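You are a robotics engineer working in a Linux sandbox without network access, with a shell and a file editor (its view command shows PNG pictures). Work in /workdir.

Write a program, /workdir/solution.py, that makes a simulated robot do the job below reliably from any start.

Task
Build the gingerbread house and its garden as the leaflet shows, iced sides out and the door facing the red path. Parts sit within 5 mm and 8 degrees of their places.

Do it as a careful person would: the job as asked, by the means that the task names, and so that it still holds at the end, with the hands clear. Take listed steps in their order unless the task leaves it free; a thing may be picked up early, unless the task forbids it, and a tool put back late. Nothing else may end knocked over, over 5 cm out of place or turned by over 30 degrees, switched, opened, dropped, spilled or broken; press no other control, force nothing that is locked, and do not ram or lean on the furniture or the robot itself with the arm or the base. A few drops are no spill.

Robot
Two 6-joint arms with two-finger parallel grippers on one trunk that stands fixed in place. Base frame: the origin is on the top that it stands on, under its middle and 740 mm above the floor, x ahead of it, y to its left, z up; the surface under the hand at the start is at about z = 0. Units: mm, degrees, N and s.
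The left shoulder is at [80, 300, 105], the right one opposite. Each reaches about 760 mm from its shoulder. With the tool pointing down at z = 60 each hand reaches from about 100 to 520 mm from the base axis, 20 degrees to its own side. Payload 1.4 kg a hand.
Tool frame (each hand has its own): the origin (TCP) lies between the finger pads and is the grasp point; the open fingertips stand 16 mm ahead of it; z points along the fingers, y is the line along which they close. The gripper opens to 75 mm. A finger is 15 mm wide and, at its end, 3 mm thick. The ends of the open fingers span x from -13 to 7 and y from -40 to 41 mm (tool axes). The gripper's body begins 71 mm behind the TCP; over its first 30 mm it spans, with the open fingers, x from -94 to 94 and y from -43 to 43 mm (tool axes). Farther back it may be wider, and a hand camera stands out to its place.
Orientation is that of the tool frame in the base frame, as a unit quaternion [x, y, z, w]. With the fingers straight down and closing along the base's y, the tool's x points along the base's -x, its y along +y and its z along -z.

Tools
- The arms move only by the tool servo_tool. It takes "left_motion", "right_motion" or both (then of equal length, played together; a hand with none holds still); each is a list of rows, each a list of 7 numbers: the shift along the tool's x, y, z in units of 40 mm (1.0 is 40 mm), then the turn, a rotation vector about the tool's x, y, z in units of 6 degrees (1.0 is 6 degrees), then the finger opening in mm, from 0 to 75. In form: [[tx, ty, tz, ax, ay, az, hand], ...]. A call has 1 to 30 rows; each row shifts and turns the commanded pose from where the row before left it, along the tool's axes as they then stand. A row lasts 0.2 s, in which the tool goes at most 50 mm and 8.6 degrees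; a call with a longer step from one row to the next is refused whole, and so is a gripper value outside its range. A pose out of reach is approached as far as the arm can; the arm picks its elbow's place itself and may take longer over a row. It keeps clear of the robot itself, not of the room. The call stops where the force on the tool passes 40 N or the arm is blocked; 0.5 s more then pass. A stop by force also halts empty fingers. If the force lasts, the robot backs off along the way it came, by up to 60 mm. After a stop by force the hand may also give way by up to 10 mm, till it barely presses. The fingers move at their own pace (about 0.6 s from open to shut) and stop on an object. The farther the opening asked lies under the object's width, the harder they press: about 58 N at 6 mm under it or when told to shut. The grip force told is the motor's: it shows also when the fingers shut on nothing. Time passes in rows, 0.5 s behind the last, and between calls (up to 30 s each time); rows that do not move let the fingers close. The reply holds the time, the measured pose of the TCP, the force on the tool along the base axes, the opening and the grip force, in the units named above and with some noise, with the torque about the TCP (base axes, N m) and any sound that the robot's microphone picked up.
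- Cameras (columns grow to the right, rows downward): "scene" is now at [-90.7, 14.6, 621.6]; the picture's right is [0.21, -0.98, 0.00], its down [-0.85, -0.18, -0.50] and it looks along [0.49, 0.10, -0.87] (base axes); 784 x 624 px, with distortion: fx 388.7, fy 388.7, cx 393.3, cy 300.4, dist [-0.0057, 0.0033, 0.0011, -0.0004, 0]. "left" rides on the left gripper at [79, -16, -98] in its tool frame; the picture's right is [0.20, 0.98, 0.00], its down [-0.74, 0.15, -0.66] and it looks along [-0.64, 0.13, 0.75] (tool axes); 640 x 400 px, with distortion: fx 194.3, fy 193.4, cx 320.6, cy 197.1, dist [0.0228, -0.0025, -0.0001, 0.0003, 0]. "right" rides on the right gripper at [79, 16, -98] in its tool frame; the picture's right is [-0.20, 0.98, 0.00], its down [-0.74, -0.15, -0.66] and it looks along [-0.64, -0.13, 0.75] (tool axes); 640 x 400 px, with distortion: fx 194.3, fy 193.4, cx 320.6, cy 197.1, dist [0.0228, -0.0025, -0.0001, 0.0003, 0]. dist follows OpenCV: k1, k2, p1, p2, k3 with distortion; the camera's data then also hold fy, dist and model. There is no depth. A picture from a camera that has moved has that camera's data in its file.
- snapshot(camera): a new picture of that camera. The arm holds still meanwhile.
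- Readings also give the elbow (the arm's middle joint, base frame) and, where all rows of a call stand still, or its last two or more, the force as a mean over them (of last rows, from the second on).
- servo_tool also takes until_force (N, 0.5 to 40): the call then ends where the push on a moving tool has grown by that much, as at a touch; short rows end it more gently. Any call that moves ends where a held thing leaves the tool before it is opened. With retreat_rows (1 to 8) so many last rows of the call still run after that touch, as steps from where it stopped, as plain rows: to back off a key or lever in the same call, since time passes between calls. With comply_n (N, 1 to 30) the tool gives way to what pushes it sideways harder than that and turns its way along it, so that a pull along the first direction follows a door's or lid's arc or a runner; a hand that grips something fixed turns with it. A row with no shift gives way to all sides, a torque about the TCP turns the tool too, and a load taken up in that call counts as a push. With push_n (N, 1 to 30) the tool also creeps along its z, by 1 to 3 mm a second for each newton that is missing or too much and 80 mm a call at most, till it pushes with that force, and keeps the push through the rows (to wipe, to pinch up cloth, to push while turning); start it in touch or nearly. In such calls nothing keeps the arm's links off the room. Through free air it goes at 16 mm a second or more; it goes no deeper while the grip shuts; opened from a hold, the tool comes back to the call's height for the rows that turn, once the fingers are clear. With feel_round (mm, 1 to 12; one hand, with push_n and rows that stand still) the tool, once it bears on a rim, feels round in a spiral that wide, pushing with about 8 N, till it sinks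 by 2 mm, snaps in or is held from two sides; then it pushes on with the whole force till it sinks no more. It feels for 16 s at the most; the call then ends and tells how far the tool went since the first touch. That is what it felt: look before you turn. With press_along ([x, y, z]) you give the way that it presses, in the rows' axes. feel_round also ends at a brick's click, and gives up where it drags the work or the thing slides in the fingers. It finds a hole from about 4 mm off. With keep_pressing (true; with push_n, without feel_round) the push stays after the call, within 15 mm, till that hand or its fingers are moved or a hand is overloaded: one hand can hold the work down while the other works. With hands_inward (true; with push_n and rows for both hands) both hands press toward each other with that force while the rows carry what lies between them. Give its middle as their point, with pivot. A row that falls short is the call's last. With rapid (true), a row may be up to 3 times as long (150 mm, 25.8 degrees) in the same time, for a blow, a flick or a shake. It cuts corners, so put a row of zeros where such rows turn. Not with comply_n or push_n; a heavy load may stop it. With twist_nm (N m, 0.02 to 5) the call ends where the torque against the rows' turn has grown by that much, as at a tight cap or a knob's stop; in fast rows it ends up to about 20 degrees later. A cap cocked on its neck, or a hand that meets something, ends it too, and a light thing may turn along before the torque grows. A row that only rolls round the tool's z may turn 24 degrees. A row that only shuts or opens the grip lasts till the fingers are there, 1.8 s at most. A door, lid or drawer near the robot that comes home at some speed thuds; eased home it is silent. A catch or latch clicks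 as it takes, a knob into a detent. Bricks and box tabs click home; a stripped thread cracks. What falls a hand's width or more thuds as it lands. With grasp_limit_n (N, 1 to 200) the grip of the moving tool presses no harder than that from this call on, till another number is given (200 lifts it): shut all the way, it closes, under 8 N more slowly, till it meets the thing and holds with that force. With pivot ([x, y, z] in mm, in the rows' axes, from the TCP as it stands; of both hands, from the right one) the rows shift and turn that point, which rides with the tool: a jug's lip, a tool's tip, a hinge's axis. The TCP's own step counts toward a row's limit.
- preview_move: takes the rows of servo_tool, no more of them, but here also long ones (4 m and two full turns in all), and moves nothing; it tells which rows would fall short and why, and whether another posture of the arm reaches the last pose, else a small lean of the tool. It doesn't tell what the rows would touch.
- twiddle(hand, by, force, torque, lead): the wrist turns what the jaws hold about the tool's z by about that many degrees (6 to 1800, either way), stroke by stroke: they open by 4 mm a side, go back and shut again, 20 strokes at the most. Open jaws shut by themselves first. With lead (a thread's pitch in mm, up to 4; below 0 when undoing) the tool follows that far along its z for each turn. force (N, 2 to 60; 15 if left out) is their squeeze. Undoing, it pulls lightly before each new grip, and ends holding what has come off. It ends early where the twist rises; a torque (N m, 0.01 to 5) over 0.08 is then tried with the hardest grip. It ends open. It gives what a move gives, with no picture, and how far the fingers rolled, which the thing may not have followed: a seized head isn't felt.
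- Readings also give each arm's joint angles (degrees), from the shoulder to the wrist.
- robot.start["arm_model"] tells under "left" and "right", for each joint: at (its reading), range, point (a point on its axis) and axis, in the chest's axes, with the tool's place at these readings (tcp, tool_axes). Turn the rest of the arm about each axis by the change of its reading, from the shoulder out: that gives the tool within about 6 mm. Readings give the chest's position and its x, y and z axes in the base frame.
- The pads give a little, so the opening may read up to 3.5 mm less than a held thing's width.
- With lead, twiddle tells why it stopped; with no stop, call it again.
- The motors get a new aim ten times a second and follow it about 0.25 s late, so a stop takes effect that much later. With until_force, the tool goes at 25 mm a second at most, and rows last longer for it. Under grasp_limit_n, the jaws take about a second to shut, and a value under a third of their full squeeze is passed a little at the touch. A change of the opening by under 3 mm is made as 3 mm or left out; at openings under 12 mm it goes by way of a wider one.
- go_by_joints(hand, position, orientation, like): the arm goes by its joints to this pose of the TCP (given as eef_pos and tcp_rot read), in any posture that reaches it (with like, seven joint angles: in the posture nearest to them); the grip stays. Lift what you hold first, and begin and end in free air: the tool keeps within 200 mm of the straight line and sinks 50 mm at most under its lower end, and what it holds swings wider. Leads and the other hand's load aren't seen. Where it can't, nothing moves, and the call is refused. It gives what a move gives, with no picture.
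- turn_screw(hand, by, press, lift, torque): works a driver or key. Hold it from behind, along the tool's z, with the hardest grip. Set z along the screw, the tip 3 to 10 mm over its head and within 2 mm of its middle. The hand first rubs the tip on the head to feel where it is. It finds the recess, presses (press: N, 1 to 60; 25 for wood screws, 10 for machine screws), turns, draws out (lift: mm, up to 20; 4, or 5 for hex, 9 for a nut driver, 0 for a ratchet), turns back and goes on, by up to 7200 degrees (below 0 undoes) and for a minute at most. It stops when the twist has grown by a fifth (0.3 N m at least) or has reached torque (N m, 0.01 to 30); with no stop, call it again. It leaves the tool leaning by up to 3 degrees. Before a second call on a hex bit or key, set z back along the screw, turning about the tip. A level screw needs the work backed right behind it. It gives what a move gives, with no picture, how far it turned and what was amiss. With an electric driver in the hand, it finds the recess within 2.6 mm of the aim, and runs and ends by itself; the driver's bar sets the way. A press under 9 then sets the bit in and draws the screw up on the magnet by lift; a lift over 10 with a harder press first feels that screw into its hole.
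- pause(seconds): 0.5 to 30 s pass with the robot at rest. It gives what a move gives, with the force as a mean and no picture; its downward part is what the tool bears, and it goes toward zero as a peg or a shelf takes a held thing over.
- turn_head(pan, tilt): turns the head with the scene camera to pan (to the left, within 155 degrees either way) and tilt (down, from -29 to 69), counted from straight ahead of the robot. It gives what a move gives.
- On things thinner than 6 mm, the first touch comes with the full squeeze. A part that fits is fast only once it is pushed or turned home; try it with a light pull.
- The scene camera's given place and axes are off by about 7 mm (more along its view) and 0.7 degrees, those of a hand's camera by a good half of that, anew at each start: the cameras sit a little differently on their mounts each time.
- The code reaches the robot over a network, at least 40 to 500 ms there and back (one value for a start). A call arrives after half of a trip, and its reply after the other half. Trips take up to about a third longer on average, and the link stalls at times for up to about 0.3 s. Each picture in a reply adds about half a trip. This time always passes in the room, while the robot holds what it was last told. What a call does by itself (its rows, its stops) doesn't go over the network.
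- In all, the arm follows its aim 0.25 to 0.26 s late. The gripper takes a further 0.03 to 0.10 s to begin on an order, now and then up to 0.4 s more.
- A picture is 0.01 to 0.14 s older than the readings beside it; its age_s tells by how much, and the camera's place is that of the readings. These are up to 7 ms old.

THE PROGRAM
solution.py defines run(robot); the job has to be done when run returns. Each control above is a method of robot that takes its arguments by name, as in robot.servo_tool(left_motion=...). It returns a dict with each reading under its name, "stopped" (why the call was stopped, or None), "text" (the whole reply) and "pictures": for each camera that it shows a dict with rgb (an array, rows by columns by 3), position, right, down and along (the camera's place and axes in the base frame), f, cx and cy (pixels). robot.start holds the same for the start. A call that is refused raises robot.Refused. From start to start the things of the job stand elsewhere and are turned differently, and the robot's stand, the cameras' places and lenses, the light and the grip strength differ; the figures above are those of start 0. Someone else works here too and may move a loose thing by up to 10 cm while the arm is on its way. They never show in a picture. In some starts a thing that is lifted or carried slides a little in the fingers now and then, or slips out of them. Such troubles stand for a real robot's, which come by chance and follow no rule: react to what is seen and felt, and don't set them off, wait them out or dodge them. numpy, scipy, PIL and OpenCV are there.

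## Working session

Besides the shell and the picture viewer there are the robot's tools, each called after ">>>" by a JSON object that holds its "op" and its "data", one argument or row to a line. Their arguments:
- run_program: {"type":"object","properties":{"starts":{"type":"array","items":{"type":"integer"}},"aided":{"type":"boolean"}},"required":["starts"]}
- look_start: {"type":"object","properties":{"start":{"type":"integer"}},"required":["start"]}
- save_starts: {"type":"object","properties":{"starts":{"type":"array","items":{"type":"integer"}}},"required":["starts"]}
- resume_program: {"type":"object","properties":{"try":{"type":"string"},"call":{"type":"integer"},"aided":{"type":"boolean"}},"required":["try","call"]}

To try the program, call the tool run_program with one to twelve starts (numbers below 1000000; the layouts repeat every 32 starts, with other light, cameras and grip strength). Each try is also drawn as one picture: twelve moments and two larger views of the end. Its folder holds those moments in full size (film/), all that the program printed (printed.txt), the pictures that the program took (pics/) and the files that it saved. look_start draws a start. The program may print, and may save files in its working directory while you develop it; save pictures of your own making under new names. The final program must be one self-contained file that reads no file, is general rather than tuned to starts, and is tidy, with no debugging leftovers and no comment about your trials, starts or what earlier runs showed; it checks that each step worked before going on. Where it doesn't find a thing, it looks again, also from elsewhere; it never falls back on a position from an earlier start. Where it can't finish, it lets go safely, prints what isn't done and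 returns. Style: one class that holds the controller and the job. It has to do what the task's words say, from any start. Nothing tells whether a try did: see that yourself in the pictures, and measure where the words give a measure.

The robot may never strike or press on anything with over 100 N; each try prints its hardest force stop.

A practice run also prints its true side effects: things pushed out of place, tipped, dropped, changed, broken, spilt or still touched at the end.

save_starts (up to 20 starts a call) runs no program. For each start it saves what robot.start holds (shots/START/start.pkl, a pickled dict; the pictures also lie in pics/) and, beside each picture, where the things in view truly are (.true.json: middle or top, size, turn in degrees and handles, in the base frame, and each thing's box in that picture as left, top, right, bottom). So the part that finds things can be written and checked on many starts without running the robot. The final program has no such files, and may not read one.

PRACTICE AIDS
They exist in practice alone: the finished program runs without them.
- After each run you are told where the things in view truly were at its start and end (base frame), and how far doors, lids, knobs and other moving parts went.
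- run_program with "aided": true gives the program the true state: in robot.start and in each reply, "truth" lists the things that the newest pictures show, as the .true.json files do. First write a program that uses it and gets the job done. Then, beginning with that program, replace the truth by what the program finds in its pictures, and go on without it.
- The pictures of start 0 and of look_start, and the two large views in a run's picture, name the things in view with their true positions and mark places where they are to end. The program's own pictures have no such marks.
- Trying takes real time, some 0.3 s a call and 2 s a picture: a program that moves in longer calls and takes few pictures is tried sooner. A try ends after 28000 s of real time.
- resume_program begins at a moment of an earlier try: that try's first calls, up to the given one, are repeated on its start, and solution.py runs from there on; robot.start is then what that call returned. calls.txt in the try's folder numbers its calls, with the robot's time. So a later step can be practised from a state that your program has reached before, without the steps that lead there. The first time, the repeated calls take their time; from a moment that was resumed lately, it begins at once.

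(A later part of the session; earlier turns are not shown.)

```bash
cd /workdir; cat src/9_job.py
```

```text
    # ------------------------------------------------------------ handling a part

    def stray(self, part):
        """Notes that a part is not where it belongs, and has to be looked for."""
        self.attach(part, None)
        if part.station:
            part.station.part = None
        part.ghost = part.station is not None
        part.found, part.station, part.slack, part.looks = False, None, ASTRAY, 0

    def lose(self, arm):
        part, arm.held, arm.opening, arm.trust = arm.held, None, 30.0, 0.0
        self.stray(part)
        raise Trouble(f"the {part.name} slipped out of the {arm.name} hand")

    def grip(self, arm, opening):
        arm.opening = opening
        self.play(arm, np.array([arm.command]), grasp_limit_n=GRIP_FORCE)

    def approach(self, arm, part, grasp, place):
        """Brings the open hand onto the part, correcting by pictures."""
        self.make_room(arm)
        arm.opening = min(grasp.girth + part.spare, 75)
        for attempt in range(2):
            before, tool = self.middle(part), self.where(part) @ grasp.pose
            lifted = self.at_station(place, place.depth + HOVER) @ grasp.pose
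            beyond = [self.aim(arm, pose) for pose in (tool, lifted)]
            self.travel(arm, self.aim(arm, self.withdrawn(arm, part, place, tool)), settle=True, beyond=beyond)
            if self.look(arm.camera, part) is not False or attempt:
                break
            self.confirm(arm, part) if part.parent else self.inspect(part)
            if length(self.middle(part) - before) > 4:
                raise Trouble(f"the {part.name} has moved")
        for attempt in range(2):
            if not attempt or mismatch(self.where(arm), self.where(part) @ grasp.pose)[0] > 0.9:
                if part.parent is None:
                    self.rest_on_ground(part)
                self.glide(arm, self.where(part) @ grasp.pose, free=False)
            if not attempt:
                self.look(arm.camera, part)

    def pick(self, arm, part, grasp):
        """Takes the part and lifts it clear."""
        place = self.departure(part)
        place.pose = np.eye(4)
        self.approach(arm, part, grasp, place)
        start = self.arm_pose(arm, arm.command)
        back = self.withdrawn(arm, part, place, start)
        free, high = (self.at_station(place, place.depth + h) @ inverse(self.where(part)) @ start for h in (3, HOVER))
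        self.grip(arm, THIN_SHUT if grasp.width < THIN else 0.0)
        if not (self.has_hold(arm) and -4.5 < arm.width - grasp.width < 2.5):
            self.grip(arm, min(grasp.girth + part.spare, 75))
            self.glide(arm, back)
            part.looks = 0
            raise Trouble(f"the fingers missed the {part.name}")
        self.take(arm, part, grasp)
        if place.aside.any():
            self.glide(arm, free, step=4, free=False)
        self.glide(arm, high, step=4)

    def take(self, arm, part, grasp):
        """Notes that the part is in the jaws, which have centred it."""
        if part.parent:
            self.loosen(part.parent, ON_TABLE)
        if part.station:
            part.station.part, part.station = None, None
        arm.held, arm.grasp, arm.trust = part, grasp, 0.0
        self.attach(part, arm.jaws)
        wobble, at_pads = spread(0, part.kind.wobble + 4 * (len(grasp.pinch) == 1)), shift(0, 0, -8) @ part.pose
        self.loosen(part, turned(spread((0.25, 1.5, 0.25), (2, 0.4, 2)) + wobble, at_pads))
        part.slack = turned(9 * IN_JAWS + 2 * wobble, at_pads)
        across = part.pose[1, :3]
        slopes = np.c_[np.tile(across, (len(grasp.pinch), 1)), np.cross(grasp.pinch, across)]
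        self.constrain(part, arm.jaws, slopes, apply(part.pose, grasp.pinch)[:, 1], 0.08)

    def tool_for(self, arm, pose):
        """The tool's pose that gives the held part this one."""
        return pose @ inverse(arm.jaws.pose @ arm.held.pose)

    def heights_over(self, part, place):
        """How far each of the part's feet is from the station, along the way out of it."""
        way, feet = self.where(place.parent)[:3, :3] @ place.way, part.kind.feet
        return (apply(self.where(part), feet) - apply(self.at_station(place), feet).mean(0)) @ way

    def choose_station(self, arm, part, options):
        """Takes from the options the best station for the part as it truly sits in the jaws, and renames its axes
        to suit. None if there is no such station."""
        hold = [Record(**{**vars(arm.grasp), "pose": inverse(arm.jaws.pose @ part.pose)})]
        costs = np.array([self.grasp_costs(arm, part, place, hold)[:, 0] + to_go for place, to_go in options])
        if not np.isfinite(costs).any():
            return None
        choice, turn = np.unravel_index(np.argmin(costs), costs.shape)
        part.slack = turned(part.slack, inverse(part.kind.turns[turn]))
        self.attach(part, arm.jaws, inverse(part.kind.turns[turn]))
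        return options.pop(choice)[0]

    def carriers(self, place):
        return [place.parent] + [seat.part for seat in place.needs if place.anchor is not None]

    def watch(self, arm, *others):
        """Updates these things and the held part, which may have slid far in the fingers; also from the other hand
        if that is a witness. Tells what was seen of the first thing."""
        part, sights = arm.held, []
        for viewer in [arm] + [self.other(arm)] * self.other(arm).witness:
            view = self.take_view(viewer.camera)
            sights += [self.observe(view, thing) for thing in others if thing][:1]
            if self.observe(view, part) is False:
                result = self.fit(view, part, 9 * part.slack)
                if result and result.quality > SEEN_WELL + 0.08:
                    self.accept(view, part, result)
        return sights

    def dismiss(self, arm):
        """Takes a witness back the way it came."""
        if arm.witness:
            arm.witness = False
            self.play(arm, arm.way_back)
            arm.parked = True

    def foot(self, part, pose):
        return apply(pose, part.kind.feet.mean(0))[0]

    def dip(self, arm, part, place):
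        """The joint degrees and the shift of the part's foot for each mm that it rises out of the station when the
        shoulder alone turns. Friction then holds the other joints, so this way is exact."""
        twist = joint_twists(arm.side, arm.joints) @ SHOULDER
        speed = twist[:3] + np.cross(twist[3:], self.foot(part, self.where(part)))
        rate = speed @ self.where(place.parent)[:3, :3] @ place.way
        return SHOULDER / rate, speed / rate

    def line_up(self, arm, part, place, nudge, witnessed):
        """Poises the held part over the station, correcting by pictures."""
        way, sights, other = self.where(place.parent)[:3, :3] @ place.way, [], self.other(arm)
        for attempt in range(4):
            if attempt == 1 and witnessed and not other.witness:
                other.witness = self.face(other, part, elevation=10)
            sights += self.watch(arm, *self.carriers(place))
            if attempt == 1 and sights and False in sights and True not in sights:
                before = self.middle(place.parent)
                self.review()
                if length(self.middle(place.parent) - before) > 6:
                    raise Trouble(f"the {place.parent.name} is not where it was")
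            lead = self.dip(arm, part, place)[1] if part.kind.tight and place.depth else way
            goal = shift(*(lead - way) * (POISE + 1)) @ self.at_station(place, place.depth + POISE) @ shift(*nudge, 0)
            miss = self.foot(part, self.where(part)) - self.foot(part, goal)
            if attempt and length((miss - lead * (miss @ way)) @ goal[:3, :3] / part.kind.leeway) < 0.3 + 0.2 * attempt:
                break
            self.glide(arm, self.tool_for(arm, goal))

    def press_home(self, arm, part, place, nudge):
        """Lowers the poised part into the station, unless it is blocked at the mouth; tells whether it is home."""
        def press(height, offset, step):
            self.glide(arm, self.tool_for(arm, self.at_station(place, height) @ shift(*offset, 0)), step, free=False)

        def height():
            return self.heights_over(part, place).max()

        if place.depth and part.kind.tight:
            per_mm = self.dip(arm, part, place)[0]
            lowered = arm.command - per_mm * (self.heights_over(part, place).mean() - place.depth + 3) + SHOULDER * SHOULDER_LAG
            self.play(arm, np.linspace(arm.command, lowered, 6)[1:])
            press(place.depth - 6.5, nudge, 1.8)
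            self.loosen(part, part.slack / 16)
            self.watch(arm, place.parent)
        elif place.depth:
            if place.aside.any():
                press(place.depth + 2, nudge, 3)
            press(place.depth - 8, nudge, 1.8)
        if place.depth and height() > place.depth - 2.2:
            around = self.at_station(place, place.depth - 7) @ shift(*(SPIRAL + nudge).T, 0)
            self.settle(arm, np.array([self.aim(arm, self.tool_for(arm, pose)) for pose in around]), 0.85, free=False)
            if height() > place.depth - 2.2:
                return False
        for _ in range(3):
            press(-1, (0, 0), 2 + place.depth / 20)
            self.watch(arm, place.parent)
            if not place.depth or height() > 4 or self.lean(part, place) < 1.5:
                break
        return height() < (4 if place.depth else 10)

    def insert(self, arm, part, place):
        """Brings the held part home at the station, trying a little to each side where it does not go in."""
        self.make_room(arm)
        hover, home = (self.aim(arm, self.tool_for(arm, self.at_station(place, h))) for h in (place.depth + HOVER, 0))
        self.travel(arm, hover, settle=True, beyond=[home])
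        try:
            for attempt, nudge in enumerate(part.kind.nudges if place.depth else NUDGES[:2]):
                self.line_up(arm, part, place, nudge, witnessed=place.depth and (attempt or part.kind.tight))
                if self.press_home(arm, part, place, nudge):
                    return self.dismiss(self.other(arm))
                if place.parent:
                    self.loosen(place.parent, ON_TABLE / 4)
                self.glide(arm, self.tool_for(arm, self.at_station(place, place.depth + POISE)), 4)
                self.loosen(part, part.slack / 16)
                if attempt % 4 == 3:
                    self.dismiss(self.other(arm))
            raise Trouble(f"the {part.name} does not go in")
        except Trouble:
            self.dismiss(self.other(arm))
            self.glide(arm, self.arm_pose(arm, hover))
            raise

    def lodge(self, part, place):
        """Notes that the part sits at the station, with the play that it has there."""
        at_foot = shift(*-part.kind.feet.mean(0))
        play = spread(0.8, 3.5) if len(part.kind.turns) > 2 else IN_SLOT
        self.reset(part, place.parent, inverse(self.where(place.parent)) @ self.at_station(place), turned(play, at_foot))
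        part.station, place.part, part.slack = place, part, turned(LOOSE_IN_SEAT, at_foot)

    def release(self, arm, part, place):
        """Lets go of the part, first with the jaws close enough to keep it from tipping; draws back and checks that
        it stays."""
        back = self.withdrawn(arm, part, place, self.arm_pose(arm, arm.command))
        if place.parent:
            self.lodge(part, place)
        else:
            self.attach(part, None)
            self.loosen(part, ASTRAY / 2)
            part.station, place.part, part.slack = place, part, ASTRAY
        arm.held, arm.trust, part.looks = None, 0.0, 0
        for opening in (max(arm.grasp.width + 4, 12.5), arm.grasp.girth + part.spare - 1):
            self.grip(arm, min(opening, 75))
        self.glide(arm, back)
        if place.parent:
            self.confirm(arm, part)

    def lean(self, part, place):
        """By how many degrees the part's z axis is off the station's."""
        cosines = part.kind.turns[:, 2, 2] * (self.where(part)[:3, 2] @ self.at_station(place)[:3, 2])
        return np.degrees(np.arccos(min(cosines.max(), 1)))

    def sits_well(self, part, place):
        """Whether the part is estimated to be at the station."""
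        pose, target = self.where(part), self.at_station(place)
        offset = cdist(apply(pose, part.kind.feet), apply(target, part.kind.feet)).min(1).max()
        if len(part.kind.turns) > 2:
            return offset < 4.5 and self.lean(part, place) < 12
        return offset < 4.5 and min(mismatch(pose @ turn, target)[1] for turn in part.kind.turns) < 8

    def confirm(self, arm, part):
        """Checks by pictures, if need be from other sides, that the part stands at its station."""
        sights = []
        for attempt in range(4):
            if attempt and not self.face(arm, part):
                break
            sights.append(self.look(arm.camera, part.parent, part))
            if sights[-1] and self.sits_well(part, part.station):
                return
        if len(sights) - sights.count(None) > 1:
            self.stray(part)
            part.found = sights.count(True) > 1
            raise Trouble(f"the {part.name} does not sit in its place")

    def put_down(self, arm, part, options):
        """Sets the held part down at the best station that works; failing all, anywhere as it is held."""
        for _ in range(7):
            place = self.choose_station(arm, part, options) if options else None
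            if place is None:
                held = self.where(part) * [1, 1, 1, 0] + shift(0, 0, 0) * [0, 0, 0, 1]
                rests = [shift(0, 0, -apply(held, part.shape.hull)[:, 2].min()) @ held]
                options = [(place, toll) for rests, toll in ((part.kind.rests, 0), (rests, 50))
                           for place in self.resting_places(part, 30, rests)]
                continue
            try:
                self.insert(arm, part, place)
            except Trouble as trouble:
                if not arm.held:
                    raise
                self.note_setback(part, trouble)
                self.review()
            else:
                return self.release(arm, part, place)
        raise Trouble(f"cannot put the {part.name} down")

    def move_part(self, part, seat, direct=True):
        """One pick and place that brings the part to its seat, or nearer to it."""
        if part.parent is None:
            self.inspect(part)
            if direct and self.sits_well(part, seat):
                return self.lodge(part, seat)
        origin = part.station or station(None, self.where(part))
        plan = self.plan(part, seat, direct)
        arm = plan.arm
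        try:
            self.pick(arm, part, plan.grasp)
        except Trouble as trouble:
            if not arm.held:
                raise
            self.note_setback(part, trouble)
        self.watch(arm)
        self.put_down(arm, part, plan.options + [(origin, 200)])

    def let_go(self, arm):
        """Lowers the held part till it touches something, and leaves it there."""
        for _ in range(12):
            lowest = apply(self.where(arm.held), arm.held.shape.hull)
            drop = self.clearance(np.c_[lowest, np.zeros(len(lowest))][None], self.obstacles())[0]
            if min(drop, self.arm_clearance(arm, arm.command[None])[0]) < 2:
                break
            with contextlib.suppress(Trouble):
                self.glide(arm, shift(0, 0, -min(drop, 20)) @ self.arm_pose(arm, arm.command))
        part, arm.held = arm.held, None
        if part:
            self.stray(part)
        self.grip(arm, min(arm.width + 14, 75))

    # ------------------------------------------------------------ the job

    def note_setback(self, part, trouble):
        print("Trying again:", trouble)
        part.setbacks += 1
        part.berth += 7 * isinstance(trouble, Hemmed)

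    def is_placed(self, part):
        return any(seat.part is part for seat in self.seats)

    def over_board(self, part):
        local = apply(inverse(self.where(self.board)) @ self.where(part), part.shape.hull)
        return part.found and (np.abs(local[:, :2]) < self.board.shape.high[:2] - 5).all(1).any()

    def next_move(self, seat):
        """The move that is due for this seat: clearing the board comes first."""
        if seat.part:
            return seat.part, seat, True
        spare = [part for part in self.parts if part.name == seat.form and not self.is_placed(part)]
        part = max(spare, key=lambda part: (-part.setbacks // 3, part.parent is self.board or self.over_board(part),
                                            self.middle(part)[1]))
        for other in sorted(self.loose_parts(), key=lambda other: other.found):
            if other is not part and other.setbacks < 4 and (self.over_board(other) or not other.found):
                goal = [goal for goal in self.seats if goal.form == other.name][-1]
                return other, station(self.board, goal.pose, goal.depth, goal.way), False
        return part, seat, True

    def fill(self, seat):
        """Works on a seat till its part is in it; a lollipop that leans in its hole is set in anew."""
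        retouches = 2 * ("lollipop" in seat.form)
        while seat.tries and self.is_ready(seat):
            if seat.part and not (retouches and self.lean(seat.part, seat) > 4.5):
                break
            retouches, seat.tries = retouches - bool(seat.part), seat.tries - 1
            self.review()
            part, goal, direct = self.next_move(seat)
            try:
                for other in seat.needs if part.setbacks else ():
                    self.confirm(self.nearer_arm(self.middle(other.part)), other.part)
                if part.found:
                    self.move_part(part, goal, direct)
                else:
                    self.search([part])
            except Trouble as trouble:
                self.note_setback(part, trouble)
                self.empty_hands()
                if part.setbacks > 8:
                    seat.tries = 0

    def empty_hands(self):
        for arm in self.arms.values():
            if arm.held:
                self.let_go(arm)

    def check_house(self):
        """Looks the work over from all round; a part that is not in its seat any more goes back on the list."""
        doubtful = [seat.part for seat in self.seats if seat.part]
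        while doubtful:
            part = doubtful.pop()
            arm = self.nearer_arm(self.middle(part))
            try:
                if self.face(arm, part, 160):
                    view = self.take_view(arm.camera)
                    self.observe(view, self.board)
                    doubtful = [other for other in doubtful if not (self.observe(view, other) and self.sits_well(other, other.station))]
                    self.confirm(arm, part)
            except Trouble as trouble:
                self.note_setback(part, trouble)

    def build(self):
        self.survey()
        for _ in range(3):
            for seat in self.seats:
                seat.tries = 14
            while due := [seat for seat in self.seats if not seat.part and seat.tries and self.is_ready(seat)]:
                self.fill(due[0])
            self.check_house()
            if all(seat.part for seat in self.seats):
                break
            for part in self.parts:
                part.setbacks, part.berth = min(part.setbacks, 2), 0.0

    def run(self):
        """Does the job; whatever comes of it, ends with the hands empty and out of the way."""
        steps = [self.build, self.empty_hands] + [functools.partial(self.park, arm) for arm in self.arms.values()]
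        for step in steps:
            try:
                step()
            except (Trouble, self.robot.Refused) as trouble:
                print("Giving up:", trouble)
        missing = [seat.name for seat in self.seats if not seat.part]
        print("Not in place: " + ", ".join(missing) if missing else "The house and its garden are built.")


def run(robot):
    Builder(robot).run()
```

```bash
cd /workdir; cat src/7_motion.py src/8_plan.py
```

```text
    # ------------------------------------------------------------ moving

    def read(self, reply):
        for hand, arm in self.arms.items():
            self.track_arm(arm, read_joints(hand, reply))
            arm.width, arm.squeeze = reply[hand + "_gripper_width"], reply[hand + "_grip_force"]

    def has_hold(self, arm):
        return arm.width > 2.5 and arm.squeeze > 3.5

    def rows(self, arm, path):
        poses = tool_pose(arm.side, np.vstack([arm.command, path]))
        steps = [to_twist(step) / ROW_UNITS for step in inverse(poses[:-1]) @ poses[1:]]
        return {arm.name + "_motion": [[*map(float, step), float(arm.opening)] for step in steps]}

    def permitted(self, arm, path):
        """Whether the robot can follow the path without meeting itself."""
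        picks = np.linspace(0, len(path) - 1, min(len(path), 30)).round().astype(int)
        return "would meet" not in self.robot.preview_move(**self.rows(arm, path[picks]))["text"]

    def play(self, arm, path, **options):
        """Commands the joint angles of the path, one row each."""
        arm.parked = False
        for start in range(0, len(path), 30):
            piece = path[start:start + 30]
            reply = self.robot.servo_tool(**self.rows(arm, piece), **options)
            self.read(reply)
            arm.command = piece[-1]
            stop = reply["stopped"] or ("out of reach" in reply["text"] and "a pose was out of reach")
            if stop:
                arm.command, arm.trust = arm.joints, 0.0
            if arm.held and not self.has_hold(arm):
                self.lose(arm)
            if stop:
                raise Trouble(f"the {arm.name} arm stopped: {stop}")

    def shaken(self, path, strengths):
        """The path with a dither that frees the joints from their friction."""
        return path + np.outer(strengths * (-1.0) ** np.arange(len(path)), DITHER)

    def settle(self, arm, path, strengths, free=True):
        """Plays the path, and lets the dither die away at its end so that the arm rests where it is told to be. In
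        free air that also shows where the robot takes its command to be, which is otherwise only summed up."""
        rest = np.tile(path[-1], (8, 1))
        self.play(arm, self.shaken(np.vstack([path, rest]), np.r_[np.broadcast_to(strengths, len(path)), np.linspace(1, 0, 8)]))
        if free:
            arm.command = arm.command + (1 - arm.trust) * (arm.joints - arm.command)
            arm.trust = 0.6

    def glide(self, arm, pose, step=7.0, free=True):
        """Takes the tool along a straight line to the pose."""
        start = self.arm_pose(arm, arm.command)
        twist = to_twist(inverse(start) @ pose)
        count = int(max(length(twist[:3]) / step, length(twist[3:]) / (1.8 * DEGREE))) + 1
        path = np.array([self.aim(arm, start @ from_twist(share * twist)) for share in np.arange(1, count + 1) / count])
        if joint_room(path).min() < 1:
            raise Trouble(f"the {arm.name} arm cannot reach that far")
        self.settle(arm, path, 0.85, free)

    def obstacles(self, *ignored):
        held = [arm.held for arm in self.arms.values()]
        things = self.known() + [part for part in self.parts if part.ghost and not part.found]
        things = [thing for thing in things if not any(thing is other for other in [*ignored, *held])]
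        return self.surroundings + [(thing.shape, self.where(thing)) for thing in things]

    def clearance(self, balls, obstacles, robot=np.vstack([POLE_BALLS, BASE_BALLS]), most=45.0, table=True):
        """The least gap, up to a limit, between each set of balls and the table, the obstacles and the robot."""
        centres, radii = balls[..., :3].reshape(-1, 3), balls[..., 3].ravel()
        gaps = np.minimum(centres[:, 2] - radii, most) if table else np.full(len(radii), most)
        low, high = centres - (radii + most)[:, None], centres + (radii + most)[:, None]
        floor, roof = low.min(0), high.max(0)
        for form, pose in obstacles:
            hull = apply(pose, form.hull)
            if (hull.min(0) < roof).all() and (hull.max(0) > floor).all():
                near = np.flatnonzero(((low < hull.max(0)) & (high > hull.min(0))).all(1))
                gaps[near] = np.minimum(gaps[near], surface_distance(form, apply(inverse(pose), centres[near])) - radii[near])
        for *centre, radius in robot[((robot[:, :3] + robot[:, 3:] > floor) & (robot[:, :3] - robot[:, 3:] < roof)).all(1)]:
            near = np.flatnonzero((low[:, 2] < centre[2] + radius) & (np.abs(centres[:, 1] - centre[1]) < radius + 2 * most))
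            gaps[near] = np.minimum(gaps[near], length(centres[near] - centre) - radius - radii[near])
        return gaps.reshape(balls.shape[:-1]).min(-1)

    def self_gap(self, arm, joints, both=True):
        """The room between the hand's bounds and the robot, with or without its other arm, at each posture."""
        other = self.other(arm)
        robot = [link_balls(other.side, other.joints), carried(tool_pose(other.side, other.joints), HAND_BOUNDS)]
        robot = np.vstack([POLE_BALLS, BASE_BALLS, *robot * both])
        balls = np.concatenate([carried(tool_pose(arm.side, joints), HAND_BOUNDS), link_balls(arm.side, joints)[:, 4:]], 1)
        return np.minimum(self.clearance(balls, [], robot, table=False), fold_gap(arm.side, joints, HAND_BOUNDS))

    def arm_clearance(self, arm, joints, berth=0.0):
        """The room around the arm and what it holds at each of these joint readings; the robot itself is given
        a wider berth if asked."""
        own = self.self_gap(arm, joints) + 14 - berth
        joints = joints + self.joint_error(arm, joints.mean(0))
        balls = hand_balls(arm.side, arm.width if arm.held else max(arm.width, arm.opening))
        if arm.held:
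            hull = apply(arm.jaws.pose @ arm.held.pose, arm.held.shape.hull)
            balls = np.vstack([balls, np.c_[hull, np.zeros(len(hull))]])
        tools, folded = from_twist(arm.errors[24:]) @ tool_pose(arm.side, joints), fold_gap(arm.side, joints, balls)
        balls = np.concatenate([carried(tools, balls), link_balls(arm.side, joints)[:, 4:]], 1)
        other = self.other(arm)
        robot = [POLE_BALLS, BASE_BALLS, link_balls(other.side, other.joints), carried(self.where(other), HAND_BOUNDS)]
        return np.min([self.clearance(balls, self.obstacles(), np.vstack(robot)), 2 * folded, own], 0)

    def leg(self, arm, start, goal, ends, berth):
        """Closely spaced joint readings from start to goal, the room at each, and a cost that grows with tightness.
        Less room will do near the ends of the whole way, given as (tool position, room there)."""
        distance = length((goal - start) * JOINT_REACH)
        path = np.linspace(start, goal, int(distance / 14) + 2)
        gaps, tips = self.arm_clearance(arm, path, berth), tool_pose(arm.side, path)[:, :3, 3]
        needed = np.min([np.minimum(min(0.6 * gap, gap - 2) + 0.04 * length(tips - tip), 14) for tip, gap in ends], 0)
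        tightness = np.mean((np.maximum(30 - gaps, 0) / 8) ** 2)
        return Record(path=path, gaps=gaps, cost=30 + distance * (1 + tightness) if (gaps > needed).all() else np.inf)

    def raised(self, arm, joints):
        """Postures with the tool higher up."""
        pose = tool_pose(arm.side, joints)
        lifted = solve_joints(arm.side, shift(0, 0, np.array([25, 55, 90, 140])) @ pose)
        backed = solve_joints(arm.side, pose @ shift(0, 0, np.array([-35, -80])))
        leaned = joints + [(0, -s, e, p, 0, 0) for s, e, p in ((5, 1, 0), (10, 4, 2), (17, 7, 0), (28, 14, 0))]
        upright = [(joints[0] + pan, *fold, 0, joints[5]) for pan in (-20, 0, 20) for fold in ((-25, 85, 80), (5, 55, 80))]
        return np.vstack([lifted, backed, leaned, upright])

    def route(self, arm, goal, berth):
        """A clear way through joint space: the cheapest chain of legs over raised and random postures."""
        nodes = np.array([arm.command, goal])
        ends = list(zip(tool_pose(arm.side, nodes)[:, :3, 3], self.arm_clearance(arm, nodes, berth)))
        extra, legs = np.vstack([self.raised(arm, joints) for joints in nodes]), {}
        for _ in range(5):
            extra = extra[joint_room(extra) > 2]
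            if len(extra):
                nodes = np.vstack([nodes, extra[self.arm_clearance(arm, extra, berth) > min(ends[0][1], ends[1][1], 14) - 1]])
            guesses = cdist(nodes * JOINT_REACH, nodes * JOINT_REACH) + 30
            heights = tool_pose(arm.side, nodes)[:, 2, 3]
            doubts = 0.05 + np.exp(-(heights + heights[:, None]) / 160)
            for trial in range(70):
                costs = guesses * (1 + trial * doubts)
                for pair, leg in legs.items():
                    costs[pair] = leg.cost
                before, chain = dijkstra(costs, indices=0, return_predecessors=True)[1], [1]
                while chain[0] > 0:
                    chain.insert(0, before[chain[0]])
                if chain[0] < 0:
                    break
                untried = [pair for pair in zip(chain, chain[1:]) if pair not in legs]
                if not untried:
                    return [legs[pair] for pair in zip(chain, chain[1:])]
                for pair in untried:
                    legs[pair] = self.leg(arm, *nodes[list(pair)], ends, berth)
            extra = nodes[self.random.integers(len(nodes), size=30)]
            extra = extra + self.random.normal((0, -6, 2, 0, 0, 0), 10, (30, 6)) * self.random.uniform(0.2, 1.3, (30, 1))
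        raise Hemmed(f"no clear way for the {arm.name} arm")

    def paced(self, arm, legs):
        """Rows of joint readings and the room there; slow where there is little room, and toward the end."""
        rows = []
        for leg in legs:
            poses = tool_pose(arm.side, leg.path)
            steps = inverse(poses[:-1]) @ poses[1:]
            sweeps = Rotation.from_matrix(steps[:, :3, :3]).magnitude() / DEGREE
            gaps = np.minimum(leg.gaps[1:], leg.gaps[:-1])
            times = np.max([length(steps[:, :3, 3]) / np.clip(gaps, 8, 42), sweeps / np.clip(gaps / 4, 2.5, 7.5),
                            np.abs(np.diff(leg.path[:, :3], axis=0)).max(1) / 5], 0)
            if leg is legs[-1]:
                times *= 1 + 2 * np.exp(-np.cumsum(times[::-1])[::-1] / 0.8)
            clock = np.r_[0, np.cumsum(times + 1e-6)]
            ticks = np.linspace(0, clock[-1], int(clock[-1]) + 2)[1:]
            rows += list(np.transpose([np.interp(ticks, clock, column) for column in np.c_[leg.path, leg.gaps].T]))
        return np.array(rows)

    def travel(self, arm, goal, settle=False, beyond=()):
        """Goes to the joint readings by a clear way, with dither where there is little room. The robot has to
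        permit that way, and the postures beyond it."""
        for berth in (0, 15, 30):
            rows = self.paced(arm, self.route(arm, goal, berth))
            if self.permitted(arm, np.vstack([rows[:, :6], *beyond])):
                break
        else:
            raise Hemmed(f"the {arm.name} arm would meet the robot")
        strengths = np.r_[0.6 * (rows[:-1, 6] < 13), 0]
        arm.way_back = np.vstack([rows[-2::-1, :6], arm.command])
        if settle:
            self.settle(arm, rows[:, :6], strengths)
        else:
            self.play(arm, self.shaken(rows[:, :6], strengths))

    def park(self, arm):
        if not arm.parked:
            self.travel(arm, PARK * [arm.side, 1, 1, 1, 1, 1])
            arm.parked = True

    def make_room(self, arm):
        self.park(self.other(arm))

    # ------------------------------------------------------------ choosing grasps and stations

    def at_station(self, place, height=0.0):
        """A part's pose at the station, or that far along the way out of it."""
        offset = place.way * height + place.aside * max(0.0, height - place.depth - 2)
        for seat in place.needs if place.anchor is not None else ():
            moved = apply(seat.part.pose, place.anchor) - apply(seat.pose, place.anchor)
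            offset = offset + moved[0] * [1, 1, 0] / len(place.needs)
        return self.where(place.parent) @ shift(*offset) @ place.pose

    def is_ready(self, place):
        return all(seat.part for seat in place.needs)

    def departure(self, part):
        """The station that a part is at, as it truly stands or lies there."""
        origin, world = part.station or station(None, None), self.where(part)
        axes = world[:3, :3].T @ self.where(origin.parent)[:3, :3]
        level = np.degrees(np.arctan2(world[2, 1], world[2, 0])) if len(part.kind.turns) > 2 else 0
        return station(part, spin("z", level), origin.depth, axes @ origin.way, axes @ origin.aside)

    def withdrawn(self, arm, part, place, tools):
        """Where the open hand comes from and goes to, for these tool poses on the part at the station: with the
        fingertips clear of the part, and tilted between its jaws as far as the joints need it."""
        pose = self.at_station(place)
        way = self.where(place.parent)[:3, :3] @ place.way
        rise = (apply(pose, part.shape.hull) @ way).max() - tools[..., :3, 3] @ way + 28
        options = np.array([shift(*np.multiply.outer(way, rise)) @ tools @ spin("y", tilt) for tilt in (0, 12, -12, 25, -25)])
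        rooms = np.minimum(self.room(arm, options), 9)
        return np.take_along_axis(options, rooms.argmax(0)[None, ..., None, None], 0)[0]

    def room(self, arm, tools):
        return joint_room(solve_joints(arm.side, tools) - self.joint_error(arm, JOINT_MIDDLE))

    def grasp_costs(self, arm, part, place, holds):
        """How awkward each grasp (columns) is with the part in each of its turns (rows) at the station."""
        holds_at = part.kind.turns[:, None] @ np.array([grasp.pose for grasp in holds])
        tools = self.at_station(place) @ holds_at
        usable = (tools[..., 2, 2] < -0.3) & (np.abs(tools[..., 2, 1]) < (0.8 if place.depth else 0.42))
        usable[usable] = self.room(arm, tools[usable]) > LEAST_ROOM
        tools, widths = tools[usable], np.broadcast_to([grasp.girth for grasp in holds], usable.shape)[usable]
        stages = np.array([tools, self.at_station(place, place.depth + HOVER) @ holds_at[usable],
                           self.withdrawn(arm, part, place, tools)])
        room = self.room(arm, stages).min(0)
        gaps = np.where(room > LEAST_ROOM, 8.0, LEAST_GAP)
        itself = [] if arm.held is part else [(part.shape, self.at_station(place))]
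        for width, (stage, also) in itertools.product(np.unique(widths), zip(stages, (itself, [], []))):
            hand = hand_balls(arm.side, min(width + part.spare, 75))
            hand[:, 3] += 0.03 * length(hand[:, :3] - 16 * UP)
            chosen = (gaps > LEAST_GAP) & (widths == width)
            if chosen.any():
                joints = solve_joints(arm.side, stage[chosen])
                balls = np.concatenate([carried(stage[chosen], hand), link_balls(arm.side, joints)[:, 7:]], 1)
                gaps[chosen] = np.min([gaps[chosen], (self.self_gap(arm, joints, False) + 2 - part.berth) / 3,
                                       self.clearance(balls, self.obstacles(part) + also, most=8.0)], 0)
        reach = length(tools[:, :2, 3] - [60, 300 * arm.side])
        awkward = 10 / np.maximum(gaps, 1) + 12 * np.maximum(1 - gaps, 0) + 14 / np.maximum(room - 1, 0.1)
        awkward += (reach / 520) ** 4 + 2 * (1 + tools[:, 2, 2])
        costs = np.full(usable.shape, np.inf)
        costs[usable] = np.where(gaps > LEAST_GAP, awkward, np.inf)
        seating = place.depth and place.parent is not part
        return costs + [grasp.cost + (grasp.unfit if seating else 0) for grasp in holds]

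    def resting_places(self, part, count, rests):
        """Free places on the table or a tray where the part can be laid down in one of these poses."""
        hull, board = part.shape.hull[::3], self.where(self.board)
        spots = np.c_[self.random.uniform(90, 420, 1500), self.random.uniform(-330, 480, 1500), np.zeros(1500)]
        spots[:, 2] = self.ground(spots)
        rests = np.array(rests)[self.random.integers(len(rests), size=1500)]
        poses = shift(*spots.T) @ spin("z", self.random.uniform(0, 360, 1500)) @ rests
        points = apply(poses, hull)
        wider = points + 10 * unit((points - spots[:, None]) * [1, 1, 0])
        good = (self.ground(wider) == spots[:, 2:]).all(1) & (spots[:, 2] != board[2, 3])
        good &= spots[:, 1] < self.where(self.trays["rack"])[1, 3] + 130
        poses, points = poses[good], points[good]
        balls = np.concatenate([points, np.zeros(points.shape[:2] + (1,))], -1)
        gaps = self.clearance(balls, self.obstacles(part, *self.tops), table=False)
        chosen = np.flatnonzero(gaps > 14)[:count]
        return [station(None, poses[k], toll=6 + 60 / gaps[k] + 2 * (poses[k, 2, 3] > TRAY_TOP)) for k in chosen]

    def lodgings(self, part, seat):
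        """Other empty seats and slots that the part can stand in for a while."""
        forms = LODGINGS.get(part.name, (part.name,))
        seats = [other for other in self.seats + self.slots if other is not seat and other.form in forms
                 and not other.part and self.is_ready(other)]
        turns = FLIPS if len(part.kind.turns) == 1 else FLIPS[:1]
        return [Record(**{**vars(other), "pose": other.pose @ turn, "toll": 9.0})
                for other in seats for turn in turns]

    def plan(self, part, seat, direct=True):
        """The best next move for the part, with the jaws opened wide unless there is too little room for that."""
        plans = []
        for part.spare in (ROOMY, SNUG):
            plans.append(self.weigh_moves(part, seat, direct))
            if plans[-1].cost < 24:
                break
        best = min(plans, key=lambda plan: plan.cost + 4 * (plan.spare == SNUG))
        if not np.isfinite(best.cost):
            raise Trouble(f"no way to take the {part.name} to its place")
        part.spare = best.spare
        self.attach(part, part.parent, best.turn)
        return best

    def weigh_moves(self, part, seat, direct):
        """The arm, grasp and stations for the next move of the part toward its seat, with as few regrasps as will do.
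        The stations come with the cost that is still to go from there."""
        holds, arms = part.kind.grasps, list(self.arms.values())

        def costs_at(place):
            return np.concatenate([self.grasp_costs(arm, part, place, holds) for arm in arms], 1)

        origin = self.departure(part)
        taking = costs_at(origin)
        taking += self.random.exponential(4 * part.setbacks + 1e-6, taking.shape)
        places, costs = [seat], [costs_at(seat).min(0)]
        if not direct or (taking.min(0) + costs[0]).min() > 17:
            standing = part.name != "roof" and len(part.kind.turns) <= 2
            places += self.lodgings(part, seat) if standing else self.resting_places(part, 50, part.kind.rests)
            costs += [costs_at(place).min(0) for place in places[1:]]
        costs, to_go = np.array(costs), np.r_[0, np.full(len(places) - 1, np.inf)]
        for _ in range(3):
            holding = (costs + to_go[:, None]).min(0)
            to_go[1:] = (costs[1:] + holding).min(1) + [place.toll for place in places[1:]]
        if not direct:
            to_go = np.r_[np.inf, np.minimum(to_go[1:], 99)]
        totals = taking + (costs + to_go[:, None]).min(0)
        turn, choice = np.unravel_index(np.argmin(totals), totals.shape)
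        order = np.argsort(np.minimum(costs[:, choice], 1e3) + to_go)[:8]
        return Record(arm=arms[choice // len(holds)], grasp=holds[choice % len(holds)], cost=totals.min(), spare=part.spare,
                      options=[(places[k], to_go[k]) for k in order], turn=origin.pose @ part.kind.turns[turn])
```

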